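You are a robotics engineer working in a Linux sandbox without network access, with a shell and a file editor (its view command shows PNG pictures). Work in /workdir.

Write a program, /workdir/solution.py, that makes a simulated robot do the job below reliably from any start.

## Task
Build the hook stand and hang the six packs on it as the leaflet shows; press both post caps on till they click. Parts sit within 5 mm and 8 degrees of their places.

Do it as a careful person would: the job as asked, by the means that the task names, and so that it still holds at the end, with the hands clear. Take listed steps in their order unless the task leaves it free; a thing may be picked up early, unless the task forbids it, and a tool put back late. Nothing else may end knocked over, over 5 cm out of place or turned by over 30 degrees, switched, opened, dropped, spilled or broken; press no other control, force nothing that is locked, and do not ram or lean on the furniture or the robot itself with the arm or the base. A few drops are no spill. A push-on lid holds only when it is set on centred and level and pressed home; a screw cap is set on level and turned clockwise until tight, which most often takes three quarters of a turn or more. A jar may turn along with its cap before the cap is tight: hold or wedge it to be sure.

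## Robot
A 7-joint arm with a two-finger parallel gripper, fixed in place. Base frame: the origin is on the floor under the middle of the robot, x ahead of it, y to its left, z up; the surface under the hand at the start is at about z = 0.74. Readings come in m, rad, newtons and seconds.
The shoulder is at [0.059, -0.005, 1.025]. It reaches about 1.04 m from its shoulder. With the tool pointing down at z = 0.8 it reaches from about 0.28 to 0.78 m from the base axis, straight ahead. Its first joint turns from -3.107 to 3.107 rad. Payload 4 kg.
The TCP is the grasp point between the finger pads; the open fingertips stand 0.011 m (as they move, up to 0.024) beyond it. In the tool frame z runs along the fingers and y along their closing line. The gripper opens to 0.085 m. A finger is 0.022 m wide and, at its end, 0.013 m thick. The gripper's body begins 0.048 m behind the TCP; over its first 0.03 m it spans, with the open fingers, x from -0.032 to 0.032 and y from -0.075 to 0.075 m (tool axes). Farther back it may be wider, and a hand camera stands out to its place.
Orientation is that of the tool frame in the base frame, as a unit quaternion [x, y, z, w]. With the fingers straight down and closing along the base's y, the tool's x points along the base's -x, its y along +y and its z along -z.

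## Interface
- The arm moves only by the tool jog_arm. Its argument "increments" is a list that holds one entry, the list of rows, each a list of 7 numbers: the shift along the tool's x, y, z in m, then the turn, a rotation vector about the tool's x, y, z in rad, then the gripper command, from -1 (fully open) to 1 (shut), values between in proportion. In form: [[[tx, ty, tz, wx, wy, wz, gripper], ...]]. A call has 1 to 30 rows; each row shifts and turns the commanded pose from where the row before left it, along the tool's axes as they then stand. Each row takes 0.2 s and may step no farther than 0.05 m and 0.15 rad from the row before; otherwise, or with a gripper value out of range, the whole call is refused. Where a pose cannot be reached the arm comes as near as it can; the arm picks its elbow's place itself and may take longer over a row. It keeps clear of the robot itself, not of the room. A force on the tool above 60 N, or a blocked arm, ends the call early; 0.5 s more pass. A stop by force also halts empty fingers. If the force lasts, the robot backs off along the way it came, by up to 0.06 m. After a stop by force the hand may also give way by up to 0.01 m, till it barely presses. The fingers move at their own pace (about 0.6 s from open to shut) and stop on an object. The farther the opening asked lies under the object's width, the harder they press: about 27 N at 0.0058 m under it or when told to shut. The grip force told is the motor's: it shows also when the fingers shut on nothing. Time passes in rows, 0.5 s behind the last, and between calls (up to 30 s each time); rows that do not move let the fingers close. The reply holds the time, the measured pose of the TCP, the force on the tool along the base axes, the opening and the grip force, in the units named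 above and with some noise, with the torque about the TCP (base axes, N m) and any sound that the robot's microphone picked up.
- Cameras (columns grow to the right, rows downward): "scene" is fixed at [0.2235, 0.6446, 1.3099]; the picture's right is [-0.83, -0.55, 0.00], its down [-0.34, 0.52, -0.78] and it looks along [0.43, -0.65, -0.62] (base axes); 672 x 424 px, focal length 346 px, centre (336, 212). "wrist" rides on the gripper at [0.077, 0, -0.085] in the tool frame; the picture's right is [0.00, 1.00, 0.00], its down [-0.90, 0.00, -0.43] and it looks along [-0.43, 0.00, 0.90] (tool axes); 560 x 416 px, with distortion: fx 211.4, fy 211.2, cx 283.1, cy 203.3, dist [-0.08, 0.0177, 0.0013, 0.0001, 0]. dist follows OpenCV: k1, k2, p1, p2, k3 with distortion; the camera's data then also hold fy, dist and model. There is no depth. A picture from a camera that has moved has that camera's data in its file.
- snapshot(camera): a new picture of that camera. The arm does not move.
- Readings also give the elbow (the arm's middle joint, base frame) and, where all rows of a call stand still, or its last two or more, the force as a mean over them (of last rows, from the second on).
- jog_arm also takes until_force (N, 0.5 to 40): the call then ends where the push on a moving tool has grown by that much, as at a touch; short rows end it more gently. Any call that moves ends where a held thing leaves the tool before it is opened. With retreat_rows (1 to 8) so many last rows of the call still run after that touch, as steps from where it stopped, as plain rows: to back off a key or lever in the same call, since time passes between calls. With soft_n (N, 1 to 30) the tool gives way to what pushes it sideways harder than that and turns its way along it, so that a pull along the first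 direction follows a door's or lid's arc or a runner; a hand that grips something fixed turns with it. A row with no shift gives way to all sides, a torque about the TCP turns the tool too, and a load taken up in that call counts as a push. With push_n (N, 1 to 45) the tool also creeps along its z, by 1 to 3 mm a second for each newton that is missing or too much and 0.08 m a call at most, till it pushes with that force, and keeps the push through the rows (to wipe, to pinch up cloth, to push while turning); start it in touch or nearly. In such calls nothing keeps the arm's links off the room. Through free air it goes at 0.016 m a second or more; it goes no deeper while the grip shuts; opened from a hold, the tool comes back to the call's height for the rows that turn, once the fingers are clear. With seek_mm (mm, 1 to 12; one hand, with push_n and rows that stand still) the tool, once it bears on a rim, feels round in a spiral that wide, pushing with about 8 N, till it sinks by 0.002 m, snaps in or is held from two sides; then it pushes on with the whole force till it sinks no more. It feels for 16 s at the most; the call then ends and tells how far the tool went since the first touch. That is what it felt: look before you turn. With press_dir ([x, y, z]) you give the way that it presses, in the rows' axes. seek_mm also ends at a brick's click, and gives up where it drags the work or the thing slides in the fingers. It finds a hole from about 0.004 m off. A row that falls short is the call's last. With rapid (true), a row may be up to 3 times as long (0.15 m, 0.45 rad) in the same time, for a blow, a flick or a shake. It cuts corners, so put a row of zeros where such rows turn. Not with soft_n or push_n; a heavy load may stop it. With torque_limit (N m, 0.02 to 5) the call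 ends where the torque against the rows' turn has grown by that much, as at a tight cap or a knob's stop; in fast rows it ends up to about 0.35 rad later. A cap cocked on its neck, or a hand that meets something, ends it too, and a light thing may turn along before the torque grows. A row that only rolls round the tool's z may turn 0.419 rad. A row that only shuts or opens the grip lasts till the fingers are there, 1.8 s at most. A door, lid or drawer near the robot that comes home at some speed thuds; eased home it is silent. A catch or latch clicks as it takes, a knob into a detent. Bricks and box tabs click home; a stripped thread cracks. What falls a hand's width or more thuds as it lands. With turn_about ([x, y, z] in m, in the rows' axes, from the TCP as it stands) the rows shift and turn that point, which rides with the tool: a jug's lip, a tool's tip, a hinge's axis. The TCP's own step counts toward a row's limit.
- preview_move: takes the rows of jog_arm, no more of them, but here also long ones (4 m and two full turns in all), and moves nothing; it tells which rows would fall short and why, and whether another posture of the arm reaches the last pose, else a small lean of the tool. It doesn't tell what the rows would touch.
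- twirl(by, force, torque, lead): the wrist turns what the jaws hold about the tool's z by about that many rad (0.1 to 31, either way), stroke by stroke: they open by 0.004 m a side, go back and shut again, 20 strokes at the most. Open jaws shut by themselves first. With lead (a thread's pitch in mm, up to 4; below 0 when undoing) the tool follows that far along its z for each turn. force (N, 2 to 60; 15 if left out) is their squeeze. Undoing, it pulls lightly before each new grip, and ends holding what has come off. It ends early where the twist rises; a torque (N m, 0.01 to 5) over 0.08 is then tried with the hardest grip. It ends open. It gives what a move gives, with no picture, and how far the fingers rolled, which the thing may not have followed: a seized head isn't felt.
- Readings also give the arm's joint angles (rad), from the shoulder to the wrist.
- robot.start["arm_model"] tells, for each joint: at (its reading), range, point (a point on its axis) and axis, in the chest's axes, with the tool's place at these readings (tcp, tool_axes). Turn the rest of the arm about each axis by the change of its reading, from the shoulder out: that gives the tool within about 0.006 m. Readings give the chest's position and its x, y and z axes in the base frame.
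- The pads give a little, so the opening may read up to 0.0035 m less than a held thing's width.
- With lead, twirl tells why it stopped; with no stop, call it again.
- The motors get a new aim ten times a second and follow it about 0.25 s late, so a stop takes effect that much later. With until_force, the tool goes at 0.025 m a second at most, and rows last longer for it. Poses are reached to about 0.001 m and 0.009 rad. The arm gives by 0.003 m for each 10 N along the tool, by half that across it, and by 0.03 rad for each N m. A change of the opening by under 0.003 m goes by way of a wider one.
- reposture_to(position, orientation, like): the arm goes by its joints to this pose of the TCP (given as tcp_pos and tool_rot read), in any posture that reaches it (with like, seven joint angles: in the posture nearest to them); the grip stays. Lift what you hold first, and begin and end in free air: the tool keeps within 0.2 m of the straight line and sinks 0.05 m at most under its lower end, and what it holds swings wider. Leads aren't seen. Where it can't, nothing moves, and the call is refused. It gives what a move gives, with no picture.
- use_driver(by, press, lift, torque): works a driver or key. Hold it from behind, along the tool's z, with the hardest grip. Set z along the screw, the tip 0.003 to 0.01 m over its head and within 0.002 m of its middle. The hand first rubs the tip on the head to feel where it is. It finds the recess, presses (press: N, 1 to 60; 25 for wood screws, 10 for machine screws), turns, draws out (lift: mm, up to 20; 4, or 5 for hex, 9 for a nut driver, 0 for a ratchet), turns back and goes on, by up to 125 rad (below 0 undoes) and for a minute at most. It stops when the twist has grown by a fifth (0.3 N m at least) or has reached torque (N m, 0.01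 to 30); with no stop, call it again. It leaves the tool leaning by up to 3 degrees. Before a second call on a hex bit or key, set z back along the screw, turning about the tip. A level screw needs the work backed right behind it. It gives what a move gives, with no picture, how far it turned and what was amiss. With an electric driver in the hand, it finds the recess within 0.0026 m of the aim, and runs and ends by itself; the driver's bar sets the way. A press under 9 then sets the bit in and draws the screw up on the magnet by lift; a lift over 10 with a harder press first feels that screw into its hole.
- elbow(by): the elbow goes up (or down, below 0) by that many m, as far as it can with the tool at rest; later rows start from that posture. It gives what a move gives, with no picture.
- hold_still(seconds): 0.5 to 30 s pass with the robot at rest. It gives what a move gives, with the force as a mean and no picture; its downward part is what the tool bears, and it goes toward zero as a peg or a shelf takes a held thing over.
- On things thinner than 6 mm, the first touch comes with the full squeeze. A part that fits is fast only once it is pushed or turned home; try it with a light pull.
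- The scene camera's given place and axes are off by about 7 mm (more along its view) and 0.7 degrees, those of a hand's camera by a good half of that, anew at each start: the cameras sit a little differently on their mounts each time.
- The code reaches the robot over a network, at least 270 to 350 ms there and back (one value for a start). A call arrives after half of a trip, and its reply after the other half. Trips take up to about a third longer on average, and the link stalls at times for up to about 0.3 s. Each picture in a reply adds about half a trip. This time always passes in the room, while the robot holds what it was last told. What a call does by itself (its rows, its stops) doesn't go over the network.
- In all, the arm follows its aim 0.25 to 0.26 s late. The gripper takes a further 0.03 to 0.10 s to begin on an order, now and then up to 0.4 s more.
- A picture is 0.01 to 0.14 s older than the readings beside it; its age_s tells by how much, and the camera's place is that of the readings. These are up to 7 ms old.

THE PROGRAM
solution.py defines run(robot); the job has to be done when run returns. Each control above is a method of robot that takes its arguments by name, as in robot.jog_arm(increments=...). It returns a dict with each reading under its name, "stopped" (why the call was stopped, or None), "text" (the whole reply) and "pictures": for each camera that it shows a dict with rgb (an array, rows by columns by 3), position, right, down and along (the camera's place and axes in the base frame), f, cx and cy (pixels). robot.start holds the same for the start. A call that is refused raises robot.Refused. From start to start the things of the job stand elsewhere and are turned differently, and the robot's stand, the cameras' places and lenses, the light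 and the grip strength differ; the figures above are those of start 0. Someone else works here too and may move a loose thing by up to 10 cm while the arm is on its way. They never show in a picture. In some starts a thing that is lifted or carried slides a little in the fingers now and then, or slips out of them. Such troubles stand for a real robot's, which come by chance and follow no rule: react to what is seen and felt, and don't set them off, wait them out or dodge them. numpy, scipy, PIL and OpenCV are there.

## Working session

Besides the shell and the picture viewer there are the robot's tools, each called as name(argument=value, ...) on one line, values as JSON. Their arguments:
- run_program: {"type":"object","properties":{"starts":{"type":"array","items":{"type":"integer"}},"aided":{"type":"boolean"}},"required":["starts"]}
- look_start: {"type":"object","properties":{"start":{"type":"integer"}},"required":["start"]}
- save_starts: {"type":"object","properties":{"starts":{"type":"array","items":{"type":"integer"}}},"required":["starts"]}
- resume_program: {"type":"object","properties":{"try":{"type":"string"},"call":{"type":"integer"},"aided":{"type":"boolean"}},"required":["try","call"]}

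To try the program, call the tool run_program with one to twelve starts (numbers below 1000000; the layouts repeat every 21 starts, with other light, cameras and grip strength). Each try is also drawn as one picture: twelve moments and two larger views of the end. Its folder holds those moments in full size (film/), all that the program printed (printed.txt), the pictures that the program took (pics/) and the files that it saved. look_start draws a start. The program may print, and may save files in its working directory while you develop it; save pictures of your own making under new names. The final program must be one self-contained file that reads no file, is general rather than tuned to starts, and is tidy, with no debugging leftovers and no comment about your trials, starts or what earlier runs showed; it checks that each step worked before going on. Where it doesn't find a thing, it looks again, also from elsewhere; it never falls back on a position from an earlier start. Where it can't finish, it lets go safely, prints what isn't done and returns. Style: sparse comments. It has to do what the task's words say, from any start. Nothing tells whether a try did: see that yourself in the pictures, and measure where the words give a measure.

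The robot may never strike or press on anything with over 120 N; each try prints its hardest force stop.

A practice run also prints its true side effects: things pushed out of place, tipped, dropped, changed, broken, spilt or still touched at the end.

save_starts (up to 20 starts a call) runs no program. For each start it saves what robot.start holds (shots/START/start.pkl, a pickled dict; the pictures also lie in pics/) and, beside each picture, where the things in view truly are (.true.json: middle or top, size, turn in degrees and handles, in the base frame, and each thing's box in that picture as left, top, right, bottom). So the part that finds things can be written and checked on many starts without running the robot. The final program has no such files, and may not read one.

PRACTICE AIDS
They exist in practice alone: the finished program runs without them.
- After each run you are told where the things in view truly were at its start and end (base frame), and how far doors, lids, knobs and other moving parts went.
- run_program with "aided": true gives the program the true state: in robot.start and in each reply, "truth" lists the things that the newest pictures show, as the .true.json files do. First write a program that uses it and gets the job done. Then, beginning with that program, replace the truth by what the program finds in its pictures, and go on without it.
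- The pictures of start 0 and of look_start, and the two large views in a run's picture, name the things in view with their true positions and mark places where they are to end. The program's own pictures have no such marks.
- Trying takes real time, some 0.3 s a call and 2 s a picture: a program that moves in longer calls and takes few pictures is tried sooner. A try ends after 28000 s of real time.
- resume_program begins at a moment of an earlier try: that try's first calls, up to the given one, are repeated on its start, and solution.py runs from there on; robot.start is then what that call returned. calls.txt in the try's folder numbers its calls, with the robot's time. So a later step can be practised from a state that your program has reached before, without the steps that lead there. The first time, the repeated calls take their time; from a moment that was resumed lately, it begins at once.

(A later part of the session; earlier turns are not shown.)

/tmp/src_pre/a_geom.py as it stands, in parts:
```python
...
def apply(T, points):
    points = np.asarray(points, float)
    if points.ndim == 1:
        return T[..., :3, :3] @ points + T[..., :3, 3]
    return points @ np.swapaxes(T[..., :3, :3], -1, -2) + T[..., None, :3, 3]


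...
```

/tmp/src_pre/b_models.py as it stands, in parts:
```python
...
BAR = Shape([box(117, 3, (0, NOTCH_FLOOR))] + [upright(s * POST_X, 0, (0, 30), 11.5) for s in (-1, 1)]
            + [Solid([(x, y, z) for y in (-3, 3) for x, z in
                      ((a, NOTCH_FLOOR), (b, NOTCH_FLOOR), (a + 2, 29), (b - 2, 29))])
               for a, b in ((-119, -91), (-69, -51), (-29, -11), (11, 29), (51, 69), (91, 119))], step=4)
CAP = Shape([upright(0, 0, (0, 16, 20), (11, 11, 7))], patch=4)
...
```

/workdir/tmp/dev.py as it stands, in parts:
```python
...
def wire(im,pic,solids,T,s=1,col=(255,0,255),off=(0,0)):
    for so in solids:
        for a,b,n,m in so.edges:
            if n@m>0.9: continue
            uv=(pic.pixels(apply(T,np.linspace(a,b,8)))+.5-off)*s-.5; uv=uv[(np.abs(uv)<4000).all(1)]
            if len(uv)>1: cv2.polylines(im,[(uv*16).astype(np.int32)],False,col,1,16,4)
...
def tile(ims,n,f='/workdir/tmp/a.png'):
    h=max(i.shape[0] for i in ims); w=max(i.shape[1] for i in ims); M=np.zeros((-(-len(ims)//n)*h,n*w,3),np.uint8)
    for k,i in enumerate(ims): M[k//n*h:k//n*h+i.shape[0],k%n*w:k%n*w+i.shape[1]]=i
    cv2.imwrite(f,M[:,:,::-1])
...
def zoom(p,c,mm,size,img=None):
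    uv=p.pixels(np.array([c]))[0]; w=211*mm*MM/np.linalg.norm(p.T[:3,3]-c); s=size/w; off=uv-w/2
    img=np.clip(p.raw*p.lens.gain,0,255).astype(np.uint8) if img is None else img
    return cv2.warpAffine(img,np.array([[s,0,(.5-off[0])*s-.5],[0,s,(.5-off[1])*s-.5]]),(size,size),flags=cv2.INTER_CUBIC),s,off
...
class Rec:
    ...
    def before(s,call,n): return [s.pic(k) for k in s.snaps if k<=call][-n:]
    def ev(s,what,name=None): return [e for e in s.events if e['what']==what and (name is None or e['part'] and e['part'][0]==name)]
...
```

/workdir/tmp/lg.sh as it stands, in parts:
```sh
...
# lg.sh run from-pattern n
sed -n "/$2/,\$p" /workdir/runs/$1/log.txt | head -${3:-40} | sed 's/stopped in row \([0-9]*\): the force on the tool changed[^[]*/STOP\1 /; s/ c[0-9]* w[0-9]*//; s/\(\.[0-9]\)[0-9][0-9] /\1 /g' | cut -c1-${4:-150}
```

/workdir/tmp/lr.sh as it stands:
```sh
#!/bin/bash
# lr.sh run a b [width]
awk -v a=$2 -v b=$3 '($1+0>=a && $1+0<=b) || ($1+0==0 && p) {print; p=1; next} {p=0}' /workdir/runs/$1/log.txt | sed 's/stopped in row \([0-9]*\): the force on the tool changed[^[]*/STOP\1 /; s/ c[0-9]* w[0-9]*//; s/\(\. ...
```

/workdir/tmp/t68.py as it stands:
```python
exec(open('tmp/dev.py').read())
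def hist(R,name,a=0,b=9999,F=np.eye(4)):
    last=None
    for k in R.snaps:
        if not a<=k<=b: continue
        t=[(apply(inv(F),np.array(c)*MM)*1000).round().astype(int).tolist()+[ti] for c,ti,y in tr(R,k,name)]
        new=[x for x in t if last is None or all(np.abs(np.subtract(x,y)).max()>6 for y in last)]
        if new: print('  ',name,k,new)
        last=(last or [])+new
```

run_program(starts=[126,127,129,130,131,133,134,135,136,140,143,144], aided=true)

```text
start 126: the program ran to its end; ended at 2288 s after 994 calls; force stops 0; side effects: none; picture: runs/018_start126/film.png
truly, at the start (base frame, m): hook stand base middle [0.509, 0.039, 0.763], turned 177.0 degrees; notched bar middle [0.465, -0.153, 0.763], turned -1.0 degrees; stand post middle [0.502, -0.286, 0.845], turned -91.0 degrees; stand post middle [0.582, -0.288, 0.845], turned -91.0 degrees; display hook middle [0.726, 0.488, 0.758], turned 107.0 degrees; rim block pack middle [0.685, 0.266, 0.78], turned 92.0 degrees; rim block pack middle [0.418, 0.171, 0.789], turned 119.0 degrees; display hook middle [0.495, 0.479, 0.765], turned -158.0 degrees; drain powder pack middle [0.559, 0.205, 0.789], turned 77.0 degrees; drain powder pack middle [0.496, 0.189, 0.789], turned -137.0 degrees; display hook middle [0.534, 0.321, 0.766], turned -112.0 degrees; camphor tablet pack middle [0.349, 0.203, 0.789], turned 110.0 degrees; camphor tablet pack middle [0.76, 0.315, 0.789], turned -140.0 degrees; header sign middle [0.463, -0.218, 0.801], turned -1.0 degrees; post cap middle [0.614, -0.306, 0.758], turned 6.0 degrees; post cap middle [0.385, -0.079, 0.75], turned 172.0 degrees
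truly, at the end (base frame, m): hook stand base middle [0.509, 0.039, 0.763], turned 177.0 degrees; notched bar middle [0.508, 0.004, 0.912], turned -3.0 degrees; stand post middle [0.38, 0.008, 0.845], turned -35.0 degrees; stand post middle [0.635, -0.005, 0.845], turned -50.0 degrees; display hook middle [0.431, 0.056, 0.916], turned 177.0 degrees; rim block pack middle [0.589, 0.029, 0.865], turned -3.0 degrees; rim block pack middle [0.591, 0.064, 0.863], turned -3.0 degrees; display hook middle [0.59, 0.048, 0.916], turned 177.0 degrees; drain powder pack middle [0.512, 0.066, 0.863], turned -3.0 degrees; drain powder pack middle [0.51, 0.032, 0.865], turned 177.0 degrees; display hook middle [0.511, 0.052, 0.916], turned 177.0 degrees; camphor tablet pack middle [0.43, 0.039, 0.865], turned 177.0 degrees; camphor tablet pack middle [0.432, 0.072, 0.863], turned 178.0 degrees; header sign middle [0.508, 0.007, 0.948], turned -3.0 degrees; post cap middle [0.635, -0.002, 0.941], turned 53.0 degrees; post cap middle [0.38, 0.011, 0.941], turned 83.0 degrees

start 127: the program ran to its end; ended at 4056 s after 1666 calls; force stops 0; side effects: hook cap1 on the floor; picture: runs/018_start127/film.png
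truly, at the start (base frame, m): hook stand base middle [0.52, 0.111, 0.763], turned -93.0 degrees; notched bar middle [0.494, -0.103, 0.763], turned -3.0 degrees; stand post middle [0.526, -0.237, 0.845], turned -93.0 degrees; stand post middle [0.606, -0.242, 0.845], turned -93.0 degrees; display hook middle [0.271, 0.396, 0.746], turned -99.0 degrees; rim block pack middle [0.452, 0.296, 0.789], turned 180.0 degrees; rim block pack middle [0.461, 0.47, 0.797], turned 96.0 degrees; display hook middle [0.631, 0.268, 0.761], turned -176.0 degrees; drain powder pack middle [0.33, 0.086, 0.789], turned -111.0 degrees; drain powder pack middle [0.333, 0.195, 0.789], turned 154.0 degrees; display hook middle [0.636, 0.553, 0.761], turned 110.0 degrees; camphor tablet pack middle [0.42, 0.576, 0.789], turned -24.0 degrees; camphor tablet pack middle [0.306, 0.556, 0.789], turned 80.0 degrees; header sign middle [0.49, -0.168, 0.801], turned -3.0 degrees; post cap middle [0.39, 0.019, 0.75], turned 179.0 degrees; post cap middle [0.346, -0.32, 0.75], turned 168.0 degrees
truly, at the end (base frame, m): hook stand base middle [0.52, 0.111, 0.763], turned -93.0 degrees; notched bar middle [0.559, 0.109, 0.912], turned 87.0 degrees; stand post middle [0.566, 0.237, 0.845], turned -3.0 degrees; stand post middle [0.552, -0.019, 0.845], turned -96.0 degrees; display hook middle [0.271, 0.396, 0.746], turned -99.0 degrees; rim block pack middle [0.452, 0.296, 0.789], turned 180.0 degrees; rim block pack middle [0.461, 0.47, 0.797], turned 96.0 degrees; display hook middle [0.631, 0.268, 0.761], turned -176.0 degrees; drain powder pack middle [0.33, 0.086, 0.789], turned -111.0 degrees; drain powder pack middle [0.505, 0.387, 0.797], turned 180.0 degrees; display hook middle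 [0.636, 0.553, 0.761], turned 110.0 degrees; camphor tablet pack middle [0.42, 0.576, 0.789], turned -24.0 degrees; camphor tablet pack middle [0.306, 0.556, 0.789], turned 80.0 degrees; header sign middle [0.49, -0.168, 0.801], turned -3.0 degrees; post cap middle [0.566, 0.237, 0.941], turned 131.0 degrees; hook stand leaflet middle [0.801, 0.14, 0.873], turned -91.0 degrees
Stopped: the part has moved. Not done: a post cap, a hook, a hook, a hook, the rear blue pack, the rear orange pack, the rear green pack, the front blue pack, the front orange pack, the front green pack, the header sign

start 129: the program ran to its end; ended at 1796 s after 858 calls; force stops 0; side effects: none; picture: runs/018_start129/film.png
truly, at the start (base frame, m): hook stand base middle [0.412, 0.436, 0.763], turned -41.0 degrees; notched bar middle [0.742, 0.158, 0.755], turned 47.0 degrees; stand post middle [0.638, 0.175, 0.845], turned -45.0 degrees; stand post middle [0.694, 0.232, 0.845], turned -45.0 degrees; rim block pack middle [0.317, 0.66, 0.797], turned 131.0 degrees; rim block pack middle [0.123, 0.603, 0.797], turned 136.0 degrees; drain powder pack middle [0.291, 0.301, 0.789], turned 31.0 degrees; drain powder pack middle [0.198, 0.545, 0.797], turned -32.0 degrees; display hook middle [0.24, 0.367, 0.758], turned 35.0 degrees; camphor tablet pack middle [0.033, 0.675, 0.794], turned 143.0 degrees; camphor tablet pack middle [0.301, 0.526, 0.759], turned -148.0 degrees; header sign middle [0.562, 0.194, 0.801], turned 45.0 degrees; post cap middle [0.429, 0.076, 0.75], turned 11.0 degrees; post cap middle [0.383, 0.298, 0.75], turned 37.0 degrees; post board middle [0.566, 0.191, 0.757], turned -45.0 degrees
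truly, at the end (base frame, m): hook stand base middle [0.412, 0.436, 0.763], turned -41.0 degrees; notched bar middle [0.436, 0.463, 0.912], turned 138.0 degrees; stand post middle [0.533, 0.38, 0.845], turned -8.0 degrees; stand post middle [0.342, 0.549, 0.845], turned 4.0 degrees; display hook middle [0.464, 0.374, 0.916], turned -42.0 degrees; rim block pack middle [0.356, 0.493, 0.865], turned 139.0 degrees; rim block pack middle [0.333, 0.469, 0.863], turned 138.0 degrees; display hook middle [0.344, 0.481, 0.916], turned -42.0 degrees; drain powder pack middle [0.395, 0.417, 0.863], turned -40.0 degrees; drain powder pack middle [0.417, 0.443, 0.865], turned -41.0 degrees; display hook middle [0.403, 0.428, 0.916], turned -42.0 degrees; camphor tablet pack middle [0.475, 0.387, 0.865], turned 139.0 degrees; camphor tablet pack middle [0.453, 0.362, 0.863], turned 139.0 degrees; header sign middle [0.434, 0.461, 0.948], turned 138.0 degrees; post cap middle [0.34, 0.548, 0.941], turned 88.0 degrees; post cap middle [0.531, 0.378, 0.941], turned 33.0 degrees

start 130: the program ran to its end; ended at 2465 s after 1070 calls; force stops 0; side effects: hook bar was dropped, not set down; hook post1 was dropped, not set down; picture: runs/018_start130/film.png
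truly, at the start (base frame, m): hook stand base middle [0.53, 0.125, 0.763], turned -90.0 degrees; notched bar middle [0.494, -0.101, 0.763], turned 1.0 degrees; stand post middle [0.536, -0.233, 0.845], turned -89.0 degrees; stand post middle [0.616, -0.232, 0.845], turned -89.0 degrees; display hook middle [0.522, 0.355, 0.766], turned -99.0 degrees; rim block pack middle [0.479, 0.54, 0.797], turned 32.0 degrees; rim block pack middle [0.633, 0.541, 0.797], turned -99.0 degrees; display hook middle [0.461, 0.449, 0.766], turned 175.0 degrees; drain powder pack middle [0.305, 0.357, 0.794], turned 180.0 degrees; drain powder pack middle [0.741, 0.43, 0.789], turned -88.0 degrees; display hook middle [0.627, 0.177, 0.758], turned 0.0 degrees; camphor tablet pack middle [0.364, 0.241, 0.789], turned 17.0 degrees; camphor tablet pack middle [0.343, 0.574, 0.789], turned 176.0 degrees; header sign middle [0.495, -0.166, 0.801], turned 1.0 degrees; post cap middle [0.389, 0.117, 0.75], turned 109.0 degrees; post cap middle [0.418, -0.012, 0.75], turned 9.0 degrees
truly, at the end (base frame, m): hook stand base middle [0.53, 0.125, 0.763], turned -90.0 degrees; notched bar middle [0.564, 0.125, 0.912], turned 90.0 degrees; stand post middle [0.567, -0.003, 0.845], turned -30.0 degrees; stand post middle [0.567, 0.253, 0.845], turned -60.0 degrees; display hook middle [0.516, 0.045, 0.916], turned -90.0 degrees; rim block pack middle [0.536, 0.205, 0.865], turned -90.0 degrees; rim block pack middle [0.501, 0.205, 0.862], turned -91.0 degrees; display hook middle [0.516, 0.126, 0.916], turned -90.0 degrees; drain powder pack middle [0.536, 0.126, 0.865], turned 90.0 degrees; drain powder pack middle [0.501, 0.126, 0.862], turned -90.0 degrees; display hook middle [0.516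, 0.206, 0.916], turned -90.0 degrees; camphor tablet pack middle [0.501, 0.045, 0.862], turned -90.0 degrees; camphor tablet pack middle [0.534, 0.045, 0.865], turned 90.0 degrees; header sign middle [0.561, 0.126, 0.948], turned 90.0 degrees; post cap middle [0.563, 0.253, 0.941], turned 140.0 degrees; post cap middle [0.563, -0.003, 0.941], turned 17.0 degrees

start 131: the program ran to its end; ended at 2035 s after 884 calls; force stops 0; side effects: none; picture: runs/018_start131/film.png
truly, at the start (base frame, m): hook stand base middle [0.328, 0.421, 0.763], turned -137.0 degrees; notched bar middle [0.461, 0.368, 0.755], turned 51.0 degrees; stand post middle [0.631, 0.218, 0.845], turned -51.0 degrees; stand post middle [0.693, 0.269, 0.845], turned -51.0 degrees; display hook middle [0.132, 0.865, 0.758], turned 135.0 degrees; rim block pack middle [0.192, 0.499, 0.789], turned -144.0 degrees; rim block pack middle [0.179, 0.636, 0.797], turned -6.0 degrees; display hook middle [0.467, 0.587, 0.758], turned 76.0 degrees; drain powder pack middle [0.244, 0.552, 0.789], turned 28.0 degrees; drain powder pack middle [0.324, 0.864, 0.789], turned 106.0 degrees; display hook middle [0.109, 0.702, 0.766], turned 27.0 degrees; camphor tablet pack middle [0.127, 0.465, 0.789], turned 25.0 degrees; camphor tablet pack middle [0.212, 0.69, 0.797], turned -61.0 degrees; header sign middle [0.558, 0.245, 0.801], turned 39.0 degrees; post cap middle [0.634, 0.4, 0.758], turned 164.0 degrees; post cap middle [0.491, 0.28, 0.758], turned -10.0 degrees
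truly, at the end (base frame, m): hook stand base middle [0.328, 0.421, 0.763], turned -137.0 degrees; notched bar middle [0.353, 0.396, 0.912], turned 44.0 degrees; stand post middle [0.447, 0.482, 0.845], turned -49.0 degrees; stand post middle [0.261, 0.306, 0.845], turned -64.0 degrees; display hook middle [0.262, 0.376, 0.916], turned -136.0 degrees; rim block pack middle [0.368, 0.497, 0.863], turned -139.0 degrees; rim block pack middle [0.391, 0.473, 0.865], turned -136.0 degrees; display hook middle [0.378, 0.486, 0.916], turned -136.0 degrees; drain powder pack middle [0.334, 0.417, 0.865], turned 44.0 degrees; drain powder pack middle [0.31, 0.442, 0.863], turned -137.0 degrees; display hook middle [0.32, 0.431, 0.916], turned -136.0 degrees; camphor tablet pack middle [0.253, 0.386, 0.863], turned 44.0 degrees; camphor tablet pack middle [0.275, 0.362, 0.865], turned -137.0 degrees; header sign middle [0.35, 0.397, 0.948], turned 44.0 degrees; post cap middle [0.26, 0.307, 0.941], turned -108.0 degrees; post cap middle [0.445, 0.484, 0.941], turned 19.0 degrees

start 133: the program ran to its end; ended at 2408 s after 1005 calls; force stops 0; side effects: none; picture: runs/018_start133/film.png
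truly, at the start (base frame, m): hook stand base middle [0.388, -0.265, 0.763], turned -133.0 degrees; notched bar middle [0.205, -0.41, 0.763], turned -45.0 degrees; stand post middle [0.14, -0.532, 0.845], turned -135.0 degrees; stand post middle [0.197, -0.588, 0.845], turned -135.0 degrees; display hook middle [0.547, -0.069, 0.766], turned 124.0 degrees; rim block pack middle [0.323, -0.03, 0.789], turned 89.0 degrees; rim block pack middle [0.478, 0.129, 0.789], turned 6.0 degrees; display hook middle [0.769, -0.096, 0.758], turned -39.0 degrees; drain powder pack middle [0.17, -0.183, 0.789], turned 118.0 degrees; drain powder pack middle [0.578, 0.17, 0.789], turned 110.0 degrees; display hook middle [0.599, -0.126, 0.766], turned 114.0 degrees; camphor tablet pack middle [0.339, -0.109, 0.789], turned 50.0 degrees; camphor tablet pack middle [0.58, -0.254, 0.793], turned 63.0 degrees; header sign middle [0.159, -0.456, 0.801], turned -45.0 degrees; post cap middle [-0.029, -0.442, 0.75], turned 86.0 degrees; post cap middle [0.133, -0.241, 0.75], turned 71.0 degrees
truly, at the end (base frame, m): hook stand base middle [0.388, -0.265, 0.763], turned -133.0 degrees; notched bar middle [0.414, -0.289, 0.912], turned 47.0 degrees; stand post middle [0.503, -0.197, 0.845], turned -88.0 degrees; stand post middle [0.329, -0.384, 0.845], turned -101.0 degrees; display hook middle [0.379, -0.257, 0.916], turned -133.0 degrees; rim block pack middle [0.423, -0.189, 0.863], turned 48.0 degrees; rim block pack middle [0.447, -0.211, 0.865], turned -133.0 degrees; display hook middle [0.325, -0.315, 0.916], turned -133.0 degrees; drain powder pack middle [0.368, -0.246, 0.863], turned -133.0 degrees; drain powder pack middle [0.392, -0.269, 0.865], turned 47.0 degrees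; display hook middle [0.433, -0.198, 0.916], turned -133.0 degrees; camphor tablet pack middle [0.314, -0.304, 0.863], turned -133.0 degrees; camphor tablet pack middle [0.338, -0.327, 0.865], turned 48.0 degrees; header sign middle [0.412, -0.288, 0.948], turned 47.0 degrees; post cap middle [0.502, -0.195, 0.941], turned 122.0 degrees; post cap middle [0.327, -0.382, 0.941], turned 37.0 degrees

start 134: the program ran to its end; ended at 1784 s after 699 calls; force stops 0; side effects: none; picture: runs/018_start134/film.png
truly, at the start (base frame, m): hook stand base middle [0.44, 0.121, 0.763], turned -67.0 degrees; notched bar middle [0.435, -0.095, 0.763], turned 0.0 degrees; stand post middle [0.475, -0.227, 0.845], turned -90.0 degrees; stand post middle [0.555, -0.227, 0.845], turned -90.0 degrees; display hook middle [0.592, 0.471, 0.765], turned 8.0 degrees; rim block pack middle [0.237, 0.207, 0.789], turned 97.0 degrees; rim block pack middle [0.687, 0.4, 0.789], turned 56.0 degrees; display hook middle [0.616, 0.163, 0.758], turned 5.0 degrees; drain powder pack middle [0.544, 0.538, 0.797], turned -90.0 degrees; drain powder pack middle [0.426, 0.433, 0.797], turned -69.0 degrees; display hook middle [0.401, 0.564, 0.758], turned -93.0 degrees; camphor tablet pack middle [0.475, 0.345, 0.797], turned 71.0 degrees; camphor tablet pack middle [0.28, 0.132, 0.789], turned -98.0 degrees; header sign middle [0.435, -0.16, 0.801], turned 0.0 degrees; post cap middle [0.255, 0.006, 0.75], turned -48.0 degrees; post cap middle [0.345, -0.316, 0.75], turned 113.0 degrees
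truly, at the end (base frame, m): hook stand base middle [0.44, 0.121, 0.763], turned -67.0 degrees; notched bar middle [0.477, 0.137, 0.912], turned 113.0 degrees; stand post middle [0.426, 0.254, 0.845], turned -7.0 degrees; stand post middle [0.527, 0.019, 0.845], turned -97.0 degrees; display hook middle [0.592, 0.471, 0.765], turned 8.0 degrees; rim block pack middle [0.237, 0.207, 0.789], turned 97.0 degrees; rim block pack middle [0.687, 0.4, 0.789], turned 56.0 degrees; display hook middle [0.616, 0.163, 0.758], turned 5.0 degrees; drain powder pack middle [0.544, 0.538, 0.797], turned -90.0 degrees; drain powder pack middle [0.426, 0.433, 0.797], turned -69.0 degrees; display hook middle [0.401, 0.564, 0.758], turned -93.0 degrees; camphor tablet pack middle [0.475, 0.345, 0.797], turned 71.0 degrees; camphor tablet pack middle [0.28, 0.132, 0.789], turned -98.0 degrees; header sign middle [0.435, -0.16, 0.801], turned 0.0 degrees; post cap middle [0.255, 0.006, 0.75], turned -48.0 degrees; post cap middle [0.396, -0.314, 0.75], turned 89.0 degrees
Stopped: the part does not go in. Not done: a post cap, a post cap, a hook, a hook, a hook, the rear blue pack, the rear orange pack, the rear green pack, the front blue pack, the front orange pack, the front green pack, the header sign

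start 135: the program ran to its end; ended at 1661 s after 789 calls; force stops 0; side effects: none; picture: runs/018_start135/film.png
truly, at the start (base frame, m): hook stand base middle [0.548, 0.154, 0.763], turned -91.0 degrees; notched bar middle [0.383, 0.148, 0.755], turned -110.0 degrees; stand post middle [0.511, -0.18, 0.845], turned -91.0 degrees; stand post middle [0.591, -0.182, 0.845], turned -91.0 degrees; display hook middle [0.685, 0.482, 0.758], turned -11.0 degrees; rim block pack middle [0.324, 0.331, 0.789], turned -99.0 degrees; rim block pack middle [0.539, 0.52, 0.797], turned 178.0 degrees; display hook middle [0.677, 0.634, 0.758], turned 164.0 degrees; drain powder pack middle [0.314, 0.631, 0.789], turned 132.0 degrees; drain powder pack middle [0.469, 0.471, 0.797], turned -48.0 degrees; display hook middle [0.571, 0.434, 0.766], turned 149.0 degrees; camphor tablet pack middle [0.391, 0.557, 0.797], turned -96.0 degrees; camphor tablet pack middle [0.29, 0.487, 0.789], turned 82.0 degrees; header sign middle [0.472, -0.112, 0.801], turned -1.0 degrees; post cap middle [0.735, -0.084, 0.75], turned -75.0 degrees; post cap middle [0.465, -0.172, 0.758], turned -21.0 degrees
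truly, at the end (base frame, m): hook stand base middle [0.548, 0.154, 0.763], turned -91.0 degrees; notched bar middle [0.583, 0.154, 0.912], turned -91.0 degrees; stand post middle [0.583, 0.026, 0.845], turned -60.0 degrees; stand post middle [0.588, 0.281, 0.845], turned -1.0 degrees; display hook middle [0.534, 0.156, 0.916], turned -91.0 degrees; rim block pack middle [0.555, 0.233, 0.865], turned -91.0 degrees; rim block pack middle [0.52, 0.233, 0.862], turned 89.0 degrees; display hook middle [0.533, 0.074, 0.916], turned -91.0 degrees; drain powder pack middle [0.519, 0.156, 0.862], turned 89.0 degrees; drain powder pack middle [0.554, 0.155, 0.865], turned -91.0 degrees; display hook middle [0.536, 0.234, 0.916], turned -91.0 degrees; camphor tablet pack middle [0.517, 0.074, 0.862], turned -91.0 degrees; camphor tablet pack middle [0.551, 0.073, 0.865], turned 89.0 degrees; header sign middle [0.58, 0.153, 0.948], turned 89.0 degrees; post cap middle [0.585, 0.282, 0.941], turned -31.0 degrees; post cap middle [0.579, 0.026, 0.941], turned -23.0 degrees

start 136: the program ran to its end; ended at 844 s after 359 calls; force stops 0; side effects: none; picture: runs/018_start136/film.png
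truly, at the start (base frame, m): hook stand base middle [0.457, 0.009, 0.763], turned 95.0 degrees; notched bar middle [0.535, -0.195, 0.763], turned 0.0 degrees; stand post middle [0.575, -0.327, 0.845], turned -90.0 degrees; stand post middle [0.655, -0.327, 0.845], turned -90.0 degrees; display hook middle [0.434, 0.268, 0.761], turned -68.0 degrees; rim block pack middle [0.531, 0.374, 0.797], turned -97.0 degrees; rim block pack middle [0.646, 0.158, 0.789], turned 70.0 degrees; display hook middle [0.58, 0.319, 0.766], turned -1.0 degrees; drain powder pack middle [0.637, 0.02, 0.789], turned 113.0 degrees; drain powder pack middle [0.337, 0.302, 0.789], turned 96.0 degrees; display hook middle [0.739, 0.313, 0.758], turned -5.0 degrees; camphor tablet pack middle [0.56, 0.23, 0.797], turned 126.0 degrees; camphor tablet pack middle [0.356, 0.502, 0.789], turned -72.0 degrees; header sign middle [0.535, -0.26, 0.801], turned 0.0 degrees; post cap middle [0.651, -0.09, 0.75], turned -172.0 degrees; post cap middle [0.47, -0.401, 0.75], turned -148.0 degrees
truly, at the end (base frame, m): hook stand base middle [0.457, 0.009, 0.763], turned 95.0 degrees; notched bar middle [0.614, 0.327, 0.751], turned -91.0 degrees; stand post middle [0.428, -0.122, 0.845], turned -25.0 degrees; stand post middle [0.407, 0.133, 0.845], turned -72.0 degrees; display hook middle [0.434, 0.268, 0.761], turned -68.0 degrees; rim block pack middle [0.531, 0.374, 0.797], turned -97.0 degrees; rim block pack middle [0.646, 0.158, 0.789], turned 70.0 degrees; display hook middle [0.58, 0.319, 0.766], turned -1.0 degrees; drain powder pack middle [0.637, 0.02, 0.789], turned 113.0 degrees; drain powder pack middle [0.337, 0.302, 0.789], turned 96.0 degrees; display hook middle [0.739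, 0.313, 0.758], turned -5.0 degrees; camphor tablet pack middle [0.56, 0.23, 0.797], turned 126.0 degrees; camphor tablet pack middle [0.356, 0.502, 0.789], turned -72.0 degrees; header sign middle [0.535, -0.261, 0.801], turned 0.0 degrees; post cap middle [0.651, -0.09, 0.75], turned -172.0 degrees; post cap middle [0.47, -0.401, 0.75], turned -148.0 degrees
Stopped: there is no room for the hand. Not done: the notched bar, a post cap, a post cap, a hook, a hook, a hook, the rear blue pack, the rear orange pack, the rear green pack, the front blue pack, the front orange pack, the front green pack, the header sign

start 140: the program ran to its end; ended at 4186 s after 1768 calls; force stops 0; side effects: hook pack green1 on the floor; picture: runs/018_start140/film.png
truly, at the start (base frame, m): hook stand base middle [0.555, 0.056, 0.763], turned 164.0 degrees; notched bar middle [0.529, -0.358, 0.755], turned 169.0 degrees; stand post middle [0.588, -0.275, 0.845], turned -90.0 degrees; stand post middle [0.668, -0.275, 0.845], turned -90.0 degrees; display hook middle [0.566, 0.247, 0.75], turned 32.0 degrees; rim block pack middle [0.444, 0.383, 0.797], turned 83.0 degrees; rim block pack middle [0.529, 0.352, 0.797], turned 174.0 degrees; display hook middle [0.717, 0.374, 0.762], turned -58.0 degrees; drain powder pack middle [0.396, 0.551, 0.789], turned 168.0 degrees; drain powder pack middle [0.348, 0.393, 0.789], turned -2.0 degrees; display hook middle [0.455, 0.306, 0.762], turned 82.0 degrees; camphor tablet pack middle [0.749, 0.516, 0.75], turned -69.0 degrees; camphor tablet pack middle [0.355, 0.291, 0.789], turned 98.0 degrees; header sign middle [0.548, -0.208, 0.801], turned 0.0 degrees; post cap middle [0.359, -0.12, 0.75], turned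 2.0 degrees; post cap middle [0.572, -0.165, 0.758], turned 72.0 degrees
truly, at the end (base frame, m): hook stand base middle [0.555, 0.056, 0.763], turned 164.0 degrees; notched bar middle [0.544, 0.021, 0.912], turned 163.0 degrees; stand post middle [0.421, 0.056, 0.845], turned -20.0 degrees; stand post middle [0.667, -0.017, 0.845], turned -92.0 degrees; display hook middle [0.635, 0.044, 0.916], turned 163.0 degrees; rim block pack middle [0.63, 0.028, 0.865], turned 164.0 degrees; rim block pack middle [0.639, 0.06, 0.863], turned 163.0 degrees; display hook middle [0.558, 0.067, 0.916], turned 163.0 degrees; drain powder pack middle [0.562, 0.082, 0.863], turned 163.0 degrees; drain powder pack middle [0.553, 0.05, 0.865], turned -17.0 degrees; display hook middle [0.482, 0.09, 0.916], turned 163.0 degrees; camphor tablet pack middle [0.477, 0.072, 0.865], turned 164.0 degrees; header sign middle [0.548, -0.208, 0.801], turned 0.0 degrees; post cap middle [0.422, 0.058, 0.941], turned -5.0 degrees; post cap middle [0.667, -0.015, 0.941], turned 106.0 degrees; pack board middle [0.535, 0.377, 0.764], turned -90.0 degrees
  File "solution.py", line 2442, in call
    if time.time()-_T0>_LIMIT*60: raise RuntimeError('wall clock')
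                                  ^^^^^^^^^^^^^^^^^^^^^^^^^^^^^^^^
RuntimeError: wall clock

start 143: the program ran to its end; ended at 2692 s after 1180 calls; force stops 0; side effects: none; picture: runs/018_start143/film.png
truly, at the start (base frame, m): hook stand base middle [0.286, 0.402, 0.763], turned -134.0 degrees; notched bar middle [0.516, 0.24, 0.763], turned 45.0 degrees; stand post middle [0.638, 0.175, 0.845], turned -45.0 degrees; stand post middle [0.694, 0.232, 0.845], turned -45.0 degrees; display hook middle [0.112, 0.694, 0.766], turned 108.0 degrees; rim block pack middle [0.158, 0.616, 0.797], turned 98.0 degrees; rim block pack middle [0.306, 0.744, 0.781], turned 128.0 degrees; display hook middle [-0.011, 0.642, 0.758], turned 137.0 degrees; drain powder pack middle [0.213, 0.483, 0.789], turned -149.0 degrees; drain powder pack middle [0.213, 0.664, 0.797], turned -128.0 degrees; display hook middle [0.172, 0.572, 0.755], turned -93.0 degrees; camphor tablet pack middle [0.032, 0.457, 0.789], turned 171.0 degrees; camphor tablet pack middle [0.367, 0.313, 0.789], turned -106.0 degrees; header sign middle [0.562, 0.194, 0.801], turned 45.0 degrees; post cap middle [0.348, 0.176, 0.75], turned 131.0 degrees; post cap middle [0.778, 0.256, 0.75], turned -172.0 degrees
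truly, at the end (base frame, m): hook stand base middle [0.286, 0.402, 0.763], turned -134.0 degrees; notched bar middle [0.312, 0.378, 0.912], turned 45.0 degrees; stand post middle [0.224, 0.285, 0.845], turned 46.0 degrees; stand post middle [0.403, 0.468, 0.845], turned 176.0 degrees; display hook middle [0.334, 0.469, 0.916], turned -135.0 degrees; rim block pack middle [0.347, 0.456, 0.865], turned 45.0 degrees; rim block pack middle [0.325, 0.479, 0.863], turned -135.0 degrees; display hook middle [0.277, 0.411, 0.916], turned -135.0 degrees; drain powder pack middle [0.291, 0.398, 0.865], turned 46.0 degrees; drain powder pack middle [0.267, 0.421, 0.863], turned -134.0 degrees; display hook middle [0.221, 0.354, 0.916], turned -135.0 degrees; camphor tablet pack middle [0.211, 0.365, 0.863], turned -135.0 degrees; camphor tablet pack middle [0.235, 0.341, 0.865], turned 45.0 degrees; header sign middle [0.311, 0.38, 0.948], turned 45.0 degrees; post cap middle [0.222, 0.287, 0.941], turned -21.0 degrees; post cap middle [0.401, 0.469, 0.941], turned -167.0 degrees

start 144: the program ran to its end; ended at 3477 s after 1525 calls; force stops 0; side effects: none; picture: runs/018_start144/film.png
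truly, at the start (base frame, m): hook stand base middle [0.47, 0.136, 0.763], turned -92.0 degrees; notched bar middle [0.49, -0.049, 0.755], turned 0.0 degrees; stand post middle [0.475, -0.227, 0.845], turned -90.0 degrees; stand post middle [0.555, -0.227, 0.845], turned -90.0 degrees; display hook middle [0.398, 0.524, 0.752], turned 59.0 degrees; rim block pack middle [0.727, 0.509, 0.789], turned -92.0 degrees; rim block pack middle [0.244, 0.336, 0.793], turned -22.0 degrees; display hook middle [0.386, 0.352, 0.773], turned -49.0 degrees; drain powder pack middle [0.529, 0.393, 0.797], turned -3.0 degrees; drain powder pack middle [0.342, 0.196, 0.789], turned 50.0 degrees; display hook middle [0.603, 0.164, 0.758], turned 1.0 degrees; camphor tablet pack middle [0.309, 0.606, 0.756], turned -30.0 degrees; camphor tablet pack middle [0.274, 0.239, 0.789], turned 143.0 degrees; header sign middle [0.435, -0.16, 0.801], turned 0.0 degrees; post cap middle [0.265, 0.054, 0.75], turned 77.0 degrees; post cap middle [0.483, -0.124, 0.758], turned 122.0 degrees
truly, at the end (base frame, m): hook stand base middle [0.47, 0.136, 0.763], turned -92.0 degrees; notched bar middle [0.506, 0.135, 0.912], turned 88.0 degrees; stand post middle [0.504, 0.007, 0.845], turned -79.0 degrees; stand post middle [0.513, 0.263, 0.845], turned -3.0 degrees; display hook middle [0.455, 0.056, 0.916], turned -92.0 degrees; rim block pack middle [0.48, 0.217, 0.865], turned -92.0 degrees; rim block pack middle [0.446, 0.217, 0.863], turned -92.0 degrees; display hook middle [0.458, 0.136, 0.916], turned -92.0 degrees; drain powder pack middle [0.477, 0.136, 0.865], turned -92.0 degrees; drain powder pack middle [0.443, 0.137, 0.863], turned -91.0 degrees; display hook middle [0.46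, 0.217, 0.916], turned -92.0 degrees; camphor tablet pack middle [0.44, 0.057, 0.863], turned -92.0 degrees; camphor tablet pack middle [0.474, 0.056, 0.865], turned 89.0 degrees; header sign middle [0.503, 0.135, 0.948], turned 88.0 degrees; post cap middle [0.502, 0.007, 0.941], turned 13.0 degrees; post cap middle [0.509, 0.263, 0.941], turned -160.0 degrees
```

```bash
cd /workdir; for n in 134 136 130; do echo "== $n"; grep -a "STAGED\|TROUBLE\|!!\|blocked\|set down\|seek" runs/018_start$n/log.txt | sed 's/stopped in row \([0-9]*\): the force on the tool changed[^[]*/STOP\1 /; s/ c[0-9]* w[0-9]*//' | cut -c1-125 | head -24; done
```

```text
== 134
254 595s STAGED cap [-54.4 -757.7 175.0] 
255 600s TROUBLE the part left the fingers None 
292 701s seek None 13.29 [-1.4 -0.9 7.9] False 
302 730s seek None 13.17 [-1.1 0.3 7.7] False 
310 757s seek None 13.20 [0.8 -0.3 8.1] False 
312 760s TROUBLE the part does not go in None 
319 774s set down STOP7 [-0.1 0.2 2.5 -0.9 1.6 4.0] 
346 843s seek None 13.41 [1.2 -1.0 9.2] False 
356 872s seek None 13.64 [0.5 -0.3 7.2] False 
364 898s seek None 13.69 [-1.0 0.0 7.8] False 
366 901s TROUBLE the part does not go in None 
373 915s set down STOP7 [-0.4 -0.8 2.5 1.5 3.5 -0.5] 
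399 982s seek None 13.96 [-0.9 -0.2 8.2] False 
407 1009s seek None 13.83 [-0.8 -1.2 7.2] False 
415 1035s seek None 14.03 [-0.5 -1.3 7.8] False 
417 1038s TROUBLE the part does not go in None 
424 1052s set down STOP7 [0.2 0.1 3.6 1.6 -0.2 0.5] 
451 1123s seek None 12.65 [0.2 -1.0 6.8] False 
459 1149s seek None 12.66 [-0.2 0.1 7.7] False 
468 1177s seek None 12.54 [-0.6 -1.1 9.2] False 
470 1180s TROUBLE the part does not go in None 
477 1194s set down STOP7 [0.6 -0.9 2.0 -1.9 1.4 3.1] 
503 1264s seek None 13.34 [-0.3 -0.9 7.7] False 
511 1291s seek None 13.60 [-0.9 -0.2 7.8] False 
== 136
104 242s STAGED post [14.4 -476.6 371.9] 
105 247s TROUBLE the part left the fingers None 
175 398s STAGED bar [10.1 -360.7 330.5] 
176 405s TROUBLE the part left the fingers None 
228 544s set down STOP9 [-0.0 1.2 0.3 1.6 3.2 -3.7] 
238 564s blocked bar inf None 
238 564s TROUBLE there is no room for the hand None 
246 581s blocked bar inf None 
246 581s TROUBLE there is no room for the hand None 
269 635s blocked bar inf None 
269 635s TROUBLE there is no room for the hand None 
277 652s blocked bar inf None 
277 652s TROUBLE there is no room for the hand None 
300 706s blocked bar inf None 
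300 706s TROUBLE there is no room for the hand None 
322 760s blocked bar inf None 
322 760s TROUBLE there is no room for the hand None 
350 833s blocked bar inf None 
350 833s TROUBLE there is no room for the hand None 
== 130
75 186s set down STOP8 [-0.113 -0.408 -0.795 1.463 0.236 1.364] 
100 243s STAGED post [134.3 -663.4 291.4] 
101 248s TROUBLE the part left the fingers None 
119 291s blocked post 11.53 sign 
144 372s STAGED sign [-0.8 -590.1 182.5] 
145 378s TROUBLE the part left the fingers None 
177 454s !! jog_arm None stopped in row 5: the held thing left the tool; the commanded pose is now the measured one 
177 454s TROUBLE the part left the fingers stopped in row 5: the held thing left the tool; the commanded pose is now the meas
179 456s !! jog_arm None stopped in row 1: the held thing left the tool; the commanded pose is now the measured one 
220 557s !! jog_arm None stopped in row 4: the held thing left the tool; the commanded pose is now the measured one 
220 557s TROUBLE the part left the fingers stopped in row 4: the held thing left the tool; the commanded pose is now the meas
258 648s !! jog_arm None stopped in row 3: the held thing left the tool; the commanded pose is now the measured one 
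258 648s TROUBLE the part left the fingers stopped in row 3: the held thing left the tool; the commanded pose is now the meas
317 783s !! reposture_to thud the held thing left the tool; the commanded pose is now the measured one 
317 783s TROUBLE the part left the fingers the held thing left the tool; the commanded pose is now the measured one 
366 896s set down STOP9 [-0.3 0.4 0.0 -1.1 2.1 -2.0] 
437 1070s seek None 7.48 [7.4 -3.5 6.6] False 
468 1131s STAGED bar [-36.1 -520.2 253.8] 
469 1137s TROUBLE the part left the fingers None 
506 1222s seek None 3.24 [-3.4 -4.9 7.4] False 
571 1370s blocked cap inf sign 
594 1434s set down STOP8 [-0.1 -0.0 0.9 -3.7 5.7 1.4] 
```

```bash
cd /workdir && tmp/lr.sh 018_start134 252 345 125 | awk '$3!="neighbour"' | head -40; cat > tmp/t81.py <<'E'
exec(open('tmp/t68.py').read())
R=Rec('018_start134'); ims=[]
hist(R,'cap',240,420)
for e in R.ev('inspect','cap')[-40:]:
    if 255<e['call']<380:
        T=e['part'][1]
        for p in R.before(e['call'],2):
            im,s,off=zoom(p,apply(T,CAP.centre),70,280); ims.append(im)
tile(ims[:8],4)
E
export OMP_NUM_THREADS=1 OPENBLAS_NUM_THREADS=1; python3 tmp/t81.py
```

```text
253 592s grip None 22 21.60 38.90 [-0.7 1.0 0.4] [0.2 0.1 0.2 -1.9 -0.5 -2.8] 
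254 595s STAGED cap [-54.4 -757.7 175.0] 
255 600s TROUBLE the part left the fingers None 
263 613s candidate cap 0.82 [0.4 -0.3 0.7]  <err 1.0,-1.0,3.4 t8/180>
269 631s inspect cap 0.82 0.81 True  <err 1.1,-1.1,3.5 t0/180>
269 631s review 
269 631s --- a post cap 
275 652s inspect cap 0.81 0.79 True  <err 1.1,-1.2,3.7 t0/180>
275 652s plan cap 0.50 1 False 36 0.25 
279 661s pick cap 1 0.91 [0.6 13.4] [0.4 0.2 -0.2 23.0 -43.3 -18.2]  <err 1.1,-1.2,3.5 t3/180>
284 669s grip None 22 21.50 38.90 [0.1 -0.2 -0.5] [-0.1 0.8 -0.7 -0.9 -2.7 2.2] 
289 680s in hand 0.94 0.94 [0.0 -0.0 0.0 0.0 -0.0 -0.0]  <err 0.1,-0.8,3.6 t0/180>
289 680s stand 0.89 0.88 [0.8 -0.1 0.0 -0.0 -0.0 0.0] 
291 684s in 0 True [1.9 -2.6 -13.5 15.3 6.7 0.7] [0.7 0.7 1.4] False 
292 701s seek None 13.29 [-1.4 -0.9 7.9] False 
297 706s in hand 0.91 0.92 [-0.1 -0.0 -0.0 0.0 -0.9 -0.0]  <err -0.4,-0.3,3.1 t0/178>
297 706s stand 0.90 0.47 [0.3 -0.3 0.0 -0.0 -0.0 0.1] 
301 713s in 0 True [2.3 -2.2 -13.3 16.5 11.6 0.7] [-0.3 0.3 2.1] False 
302 730s seek None 13.17 [-1.1 0.3 7.7] False 
307 735s in hand 0.92 0.93 [-0.0 -0.0 0.0 0.0 -0.5 0.0]  <err -0.0,-0.4,3.4 t0/178>
307 735s stand 0.89 0.91 [0.7 -0.3 0.0 -0.0 -0.0 0.4] 
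309 740s in 0 True [2.0 -2.7 -13.4 15.4 5.1 -1.3] [0.8 -0.2 2.6] False 
310 757s seek None 13.20 [0.8 -0.3 8.1] False 
312 760s TROUBLE the part does not go in None 
317 769s in hand 0.88 0.89 [-0.1 -0.0 -0.0 0.0 -0.8 0.0]  <err -0.4,-0.3,2.3 t0/179>
319 774s set down STOP7 [-0.1 0.2 2.5 -0.9 1.6 4.0] 
322 778s review 
322 778s --- a post cap 
329 795s inspect cap 0.81 0.83 True  <err 1.0,-0.7,3.2 t0/180>
329 795s plan cap 0.50 0 False 36 0.25 
333 802s pick cap 0 0.92 [0.6 7.0] [0.7 0.0 0.1 0.1 -64.3 -20.1]  <err 1.1,-0.7,3.4 t4/180>
338 811s grip None 22 20.60 39.20 [0.5 0.8 0.7] [0.1 -0.5 -0.5 0.6 -1.9 1.0] 
343 821s in hand 0.81 0.85 [-0.2 -0.0 -0.0 0.0 -1.3 0.0]  <err 0.4,-1.4,3.3 t0/179>
343 821s stand 0.90 0.81 [0.6 -0.4 0.0 -0.0 -0.0 0.0] 
345 826s in 0 True [0.8 -2.4 -13.8 18.0 8.2 0.7] [-0.4 1.2 1.2] False 
   cap 242 [[255, 6, 750, 0], [345, -316, 750, 0]]
   cap 260 [[406, -301, 750, 180]]
   cap 289 [[427, 254, 963, 180]]
   cap 317 [[397, -313, 793, 179]]
   cap 326 [[396, -313, 750, 180]]
```

View /workdir/tmp/a.png

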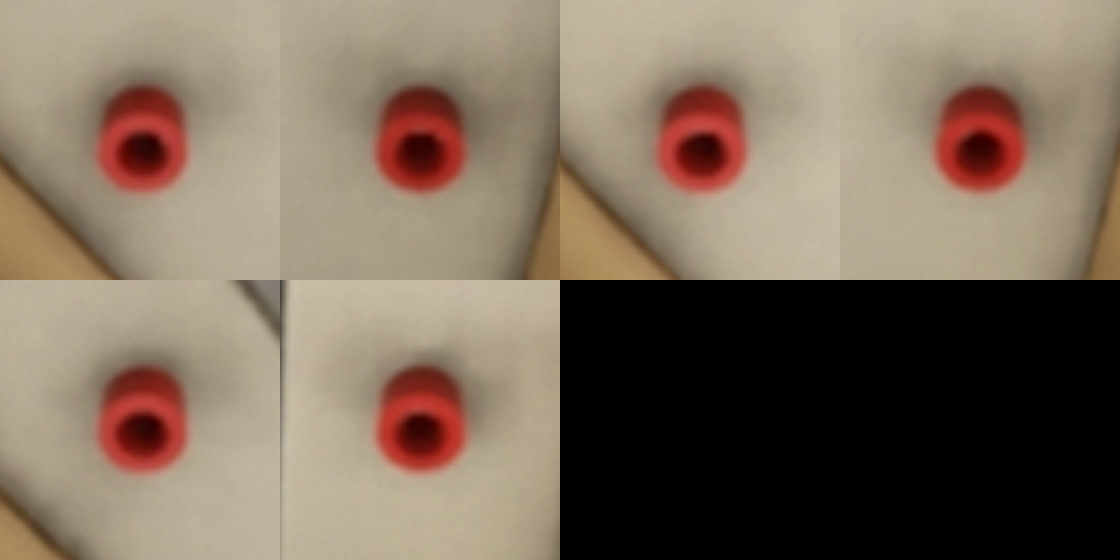

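```bash
cd /workdir && tmp/lr.sh 018_start136 175 240 125 | awk '$3!="neighbour"' | head -24; cat > tmp/t81.py <<'E'
exec(open('tmp/t68.py').read())
R=Rec('018_start136'); ims=[]
e=R.ev('blocked')[0]
hist(R,'bar',170,420,e['tray'])
for e in R.ev('inspect','bar'):
    if 176<e['call']<240:
        T=e['part'][1]
        for p in R.before(e['call'],2):
            im,s,off=zoom(p,apply(T,BAR.centre),420,380); wire(im,p,BAR.solids,T,s,off=off); ims.append(im)
tile(ims[-6:],3)
E
export OMP_NUM_THREADS=1 OPENBLAS_NUM_THREADS=1; python3 tmp/t81.py
```

```text
175 398s STAGED bar [10.1 -360.7 330.5] 
176 405s TROUBLE the part left the fingers None 
184 419s candidate bar 0.53 [0.5 -0.0 0.7]  <err -0.4,-0.1,3.3 t89/90>
191 437s inspect bar 0.32 0.35 0.13 0.14 True  <err -1.3,-0.3,0.4 t90/90>
198 454s candidate bar 0.64 [0.5 -0.0 0.7]  <err -1.0,-0.3,0.5 t90/90>
205 471s inspect bar 0.48 0.46 0.47 0.19 True  <err -1.3,-0.3,0.5 t90/90>
205 471s review 
205 471s site bar 2.25 inf 
213 495s inspect bar 0.37 0.14 True  <err -1.3,-0.1,0.5 t89/90>
213 495s move bar False 
213 495s plan bar 12.46 70 True 136 0.00 
218 514s pick bar 70 0.65 [0.3 13.9] [0.1 0.2 0.2 11.1 1.0 -1.3]  <err -1.6,-0.1,0.5 t90/90>
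221 520s grip None 29 29.90 37.00 [1.3 0.2 -0.2] [-0.5 -0.1 0.0 1.1 -1.8 0.6] 
226 538s in hand 0.83 0.83 [-0.1 0.0 0.0 -0.1 -1.2 0.4]  <err -0.4,0.5,0.7 t90/90>
228 544s set down STOP9 [-0.0 1.2 0.3 1.6 3.2 -3.7] 
231 548s --- the notched bar 
238 564s inspect bar 0.66 0.70 True  <err -1.0,-0.4,0.5 t90/90>
238 564s blocked bar inf None 
238 564s TROUBLE there is no room for the hand None 
239 568s review 
239 568s --- the notched bar 
   bar 181 [[-7, -354, 11, 90]]
   bar 226 [[80, -1, 64, 90]]
   bar 235 [[80, 0, 11, 90]]
```

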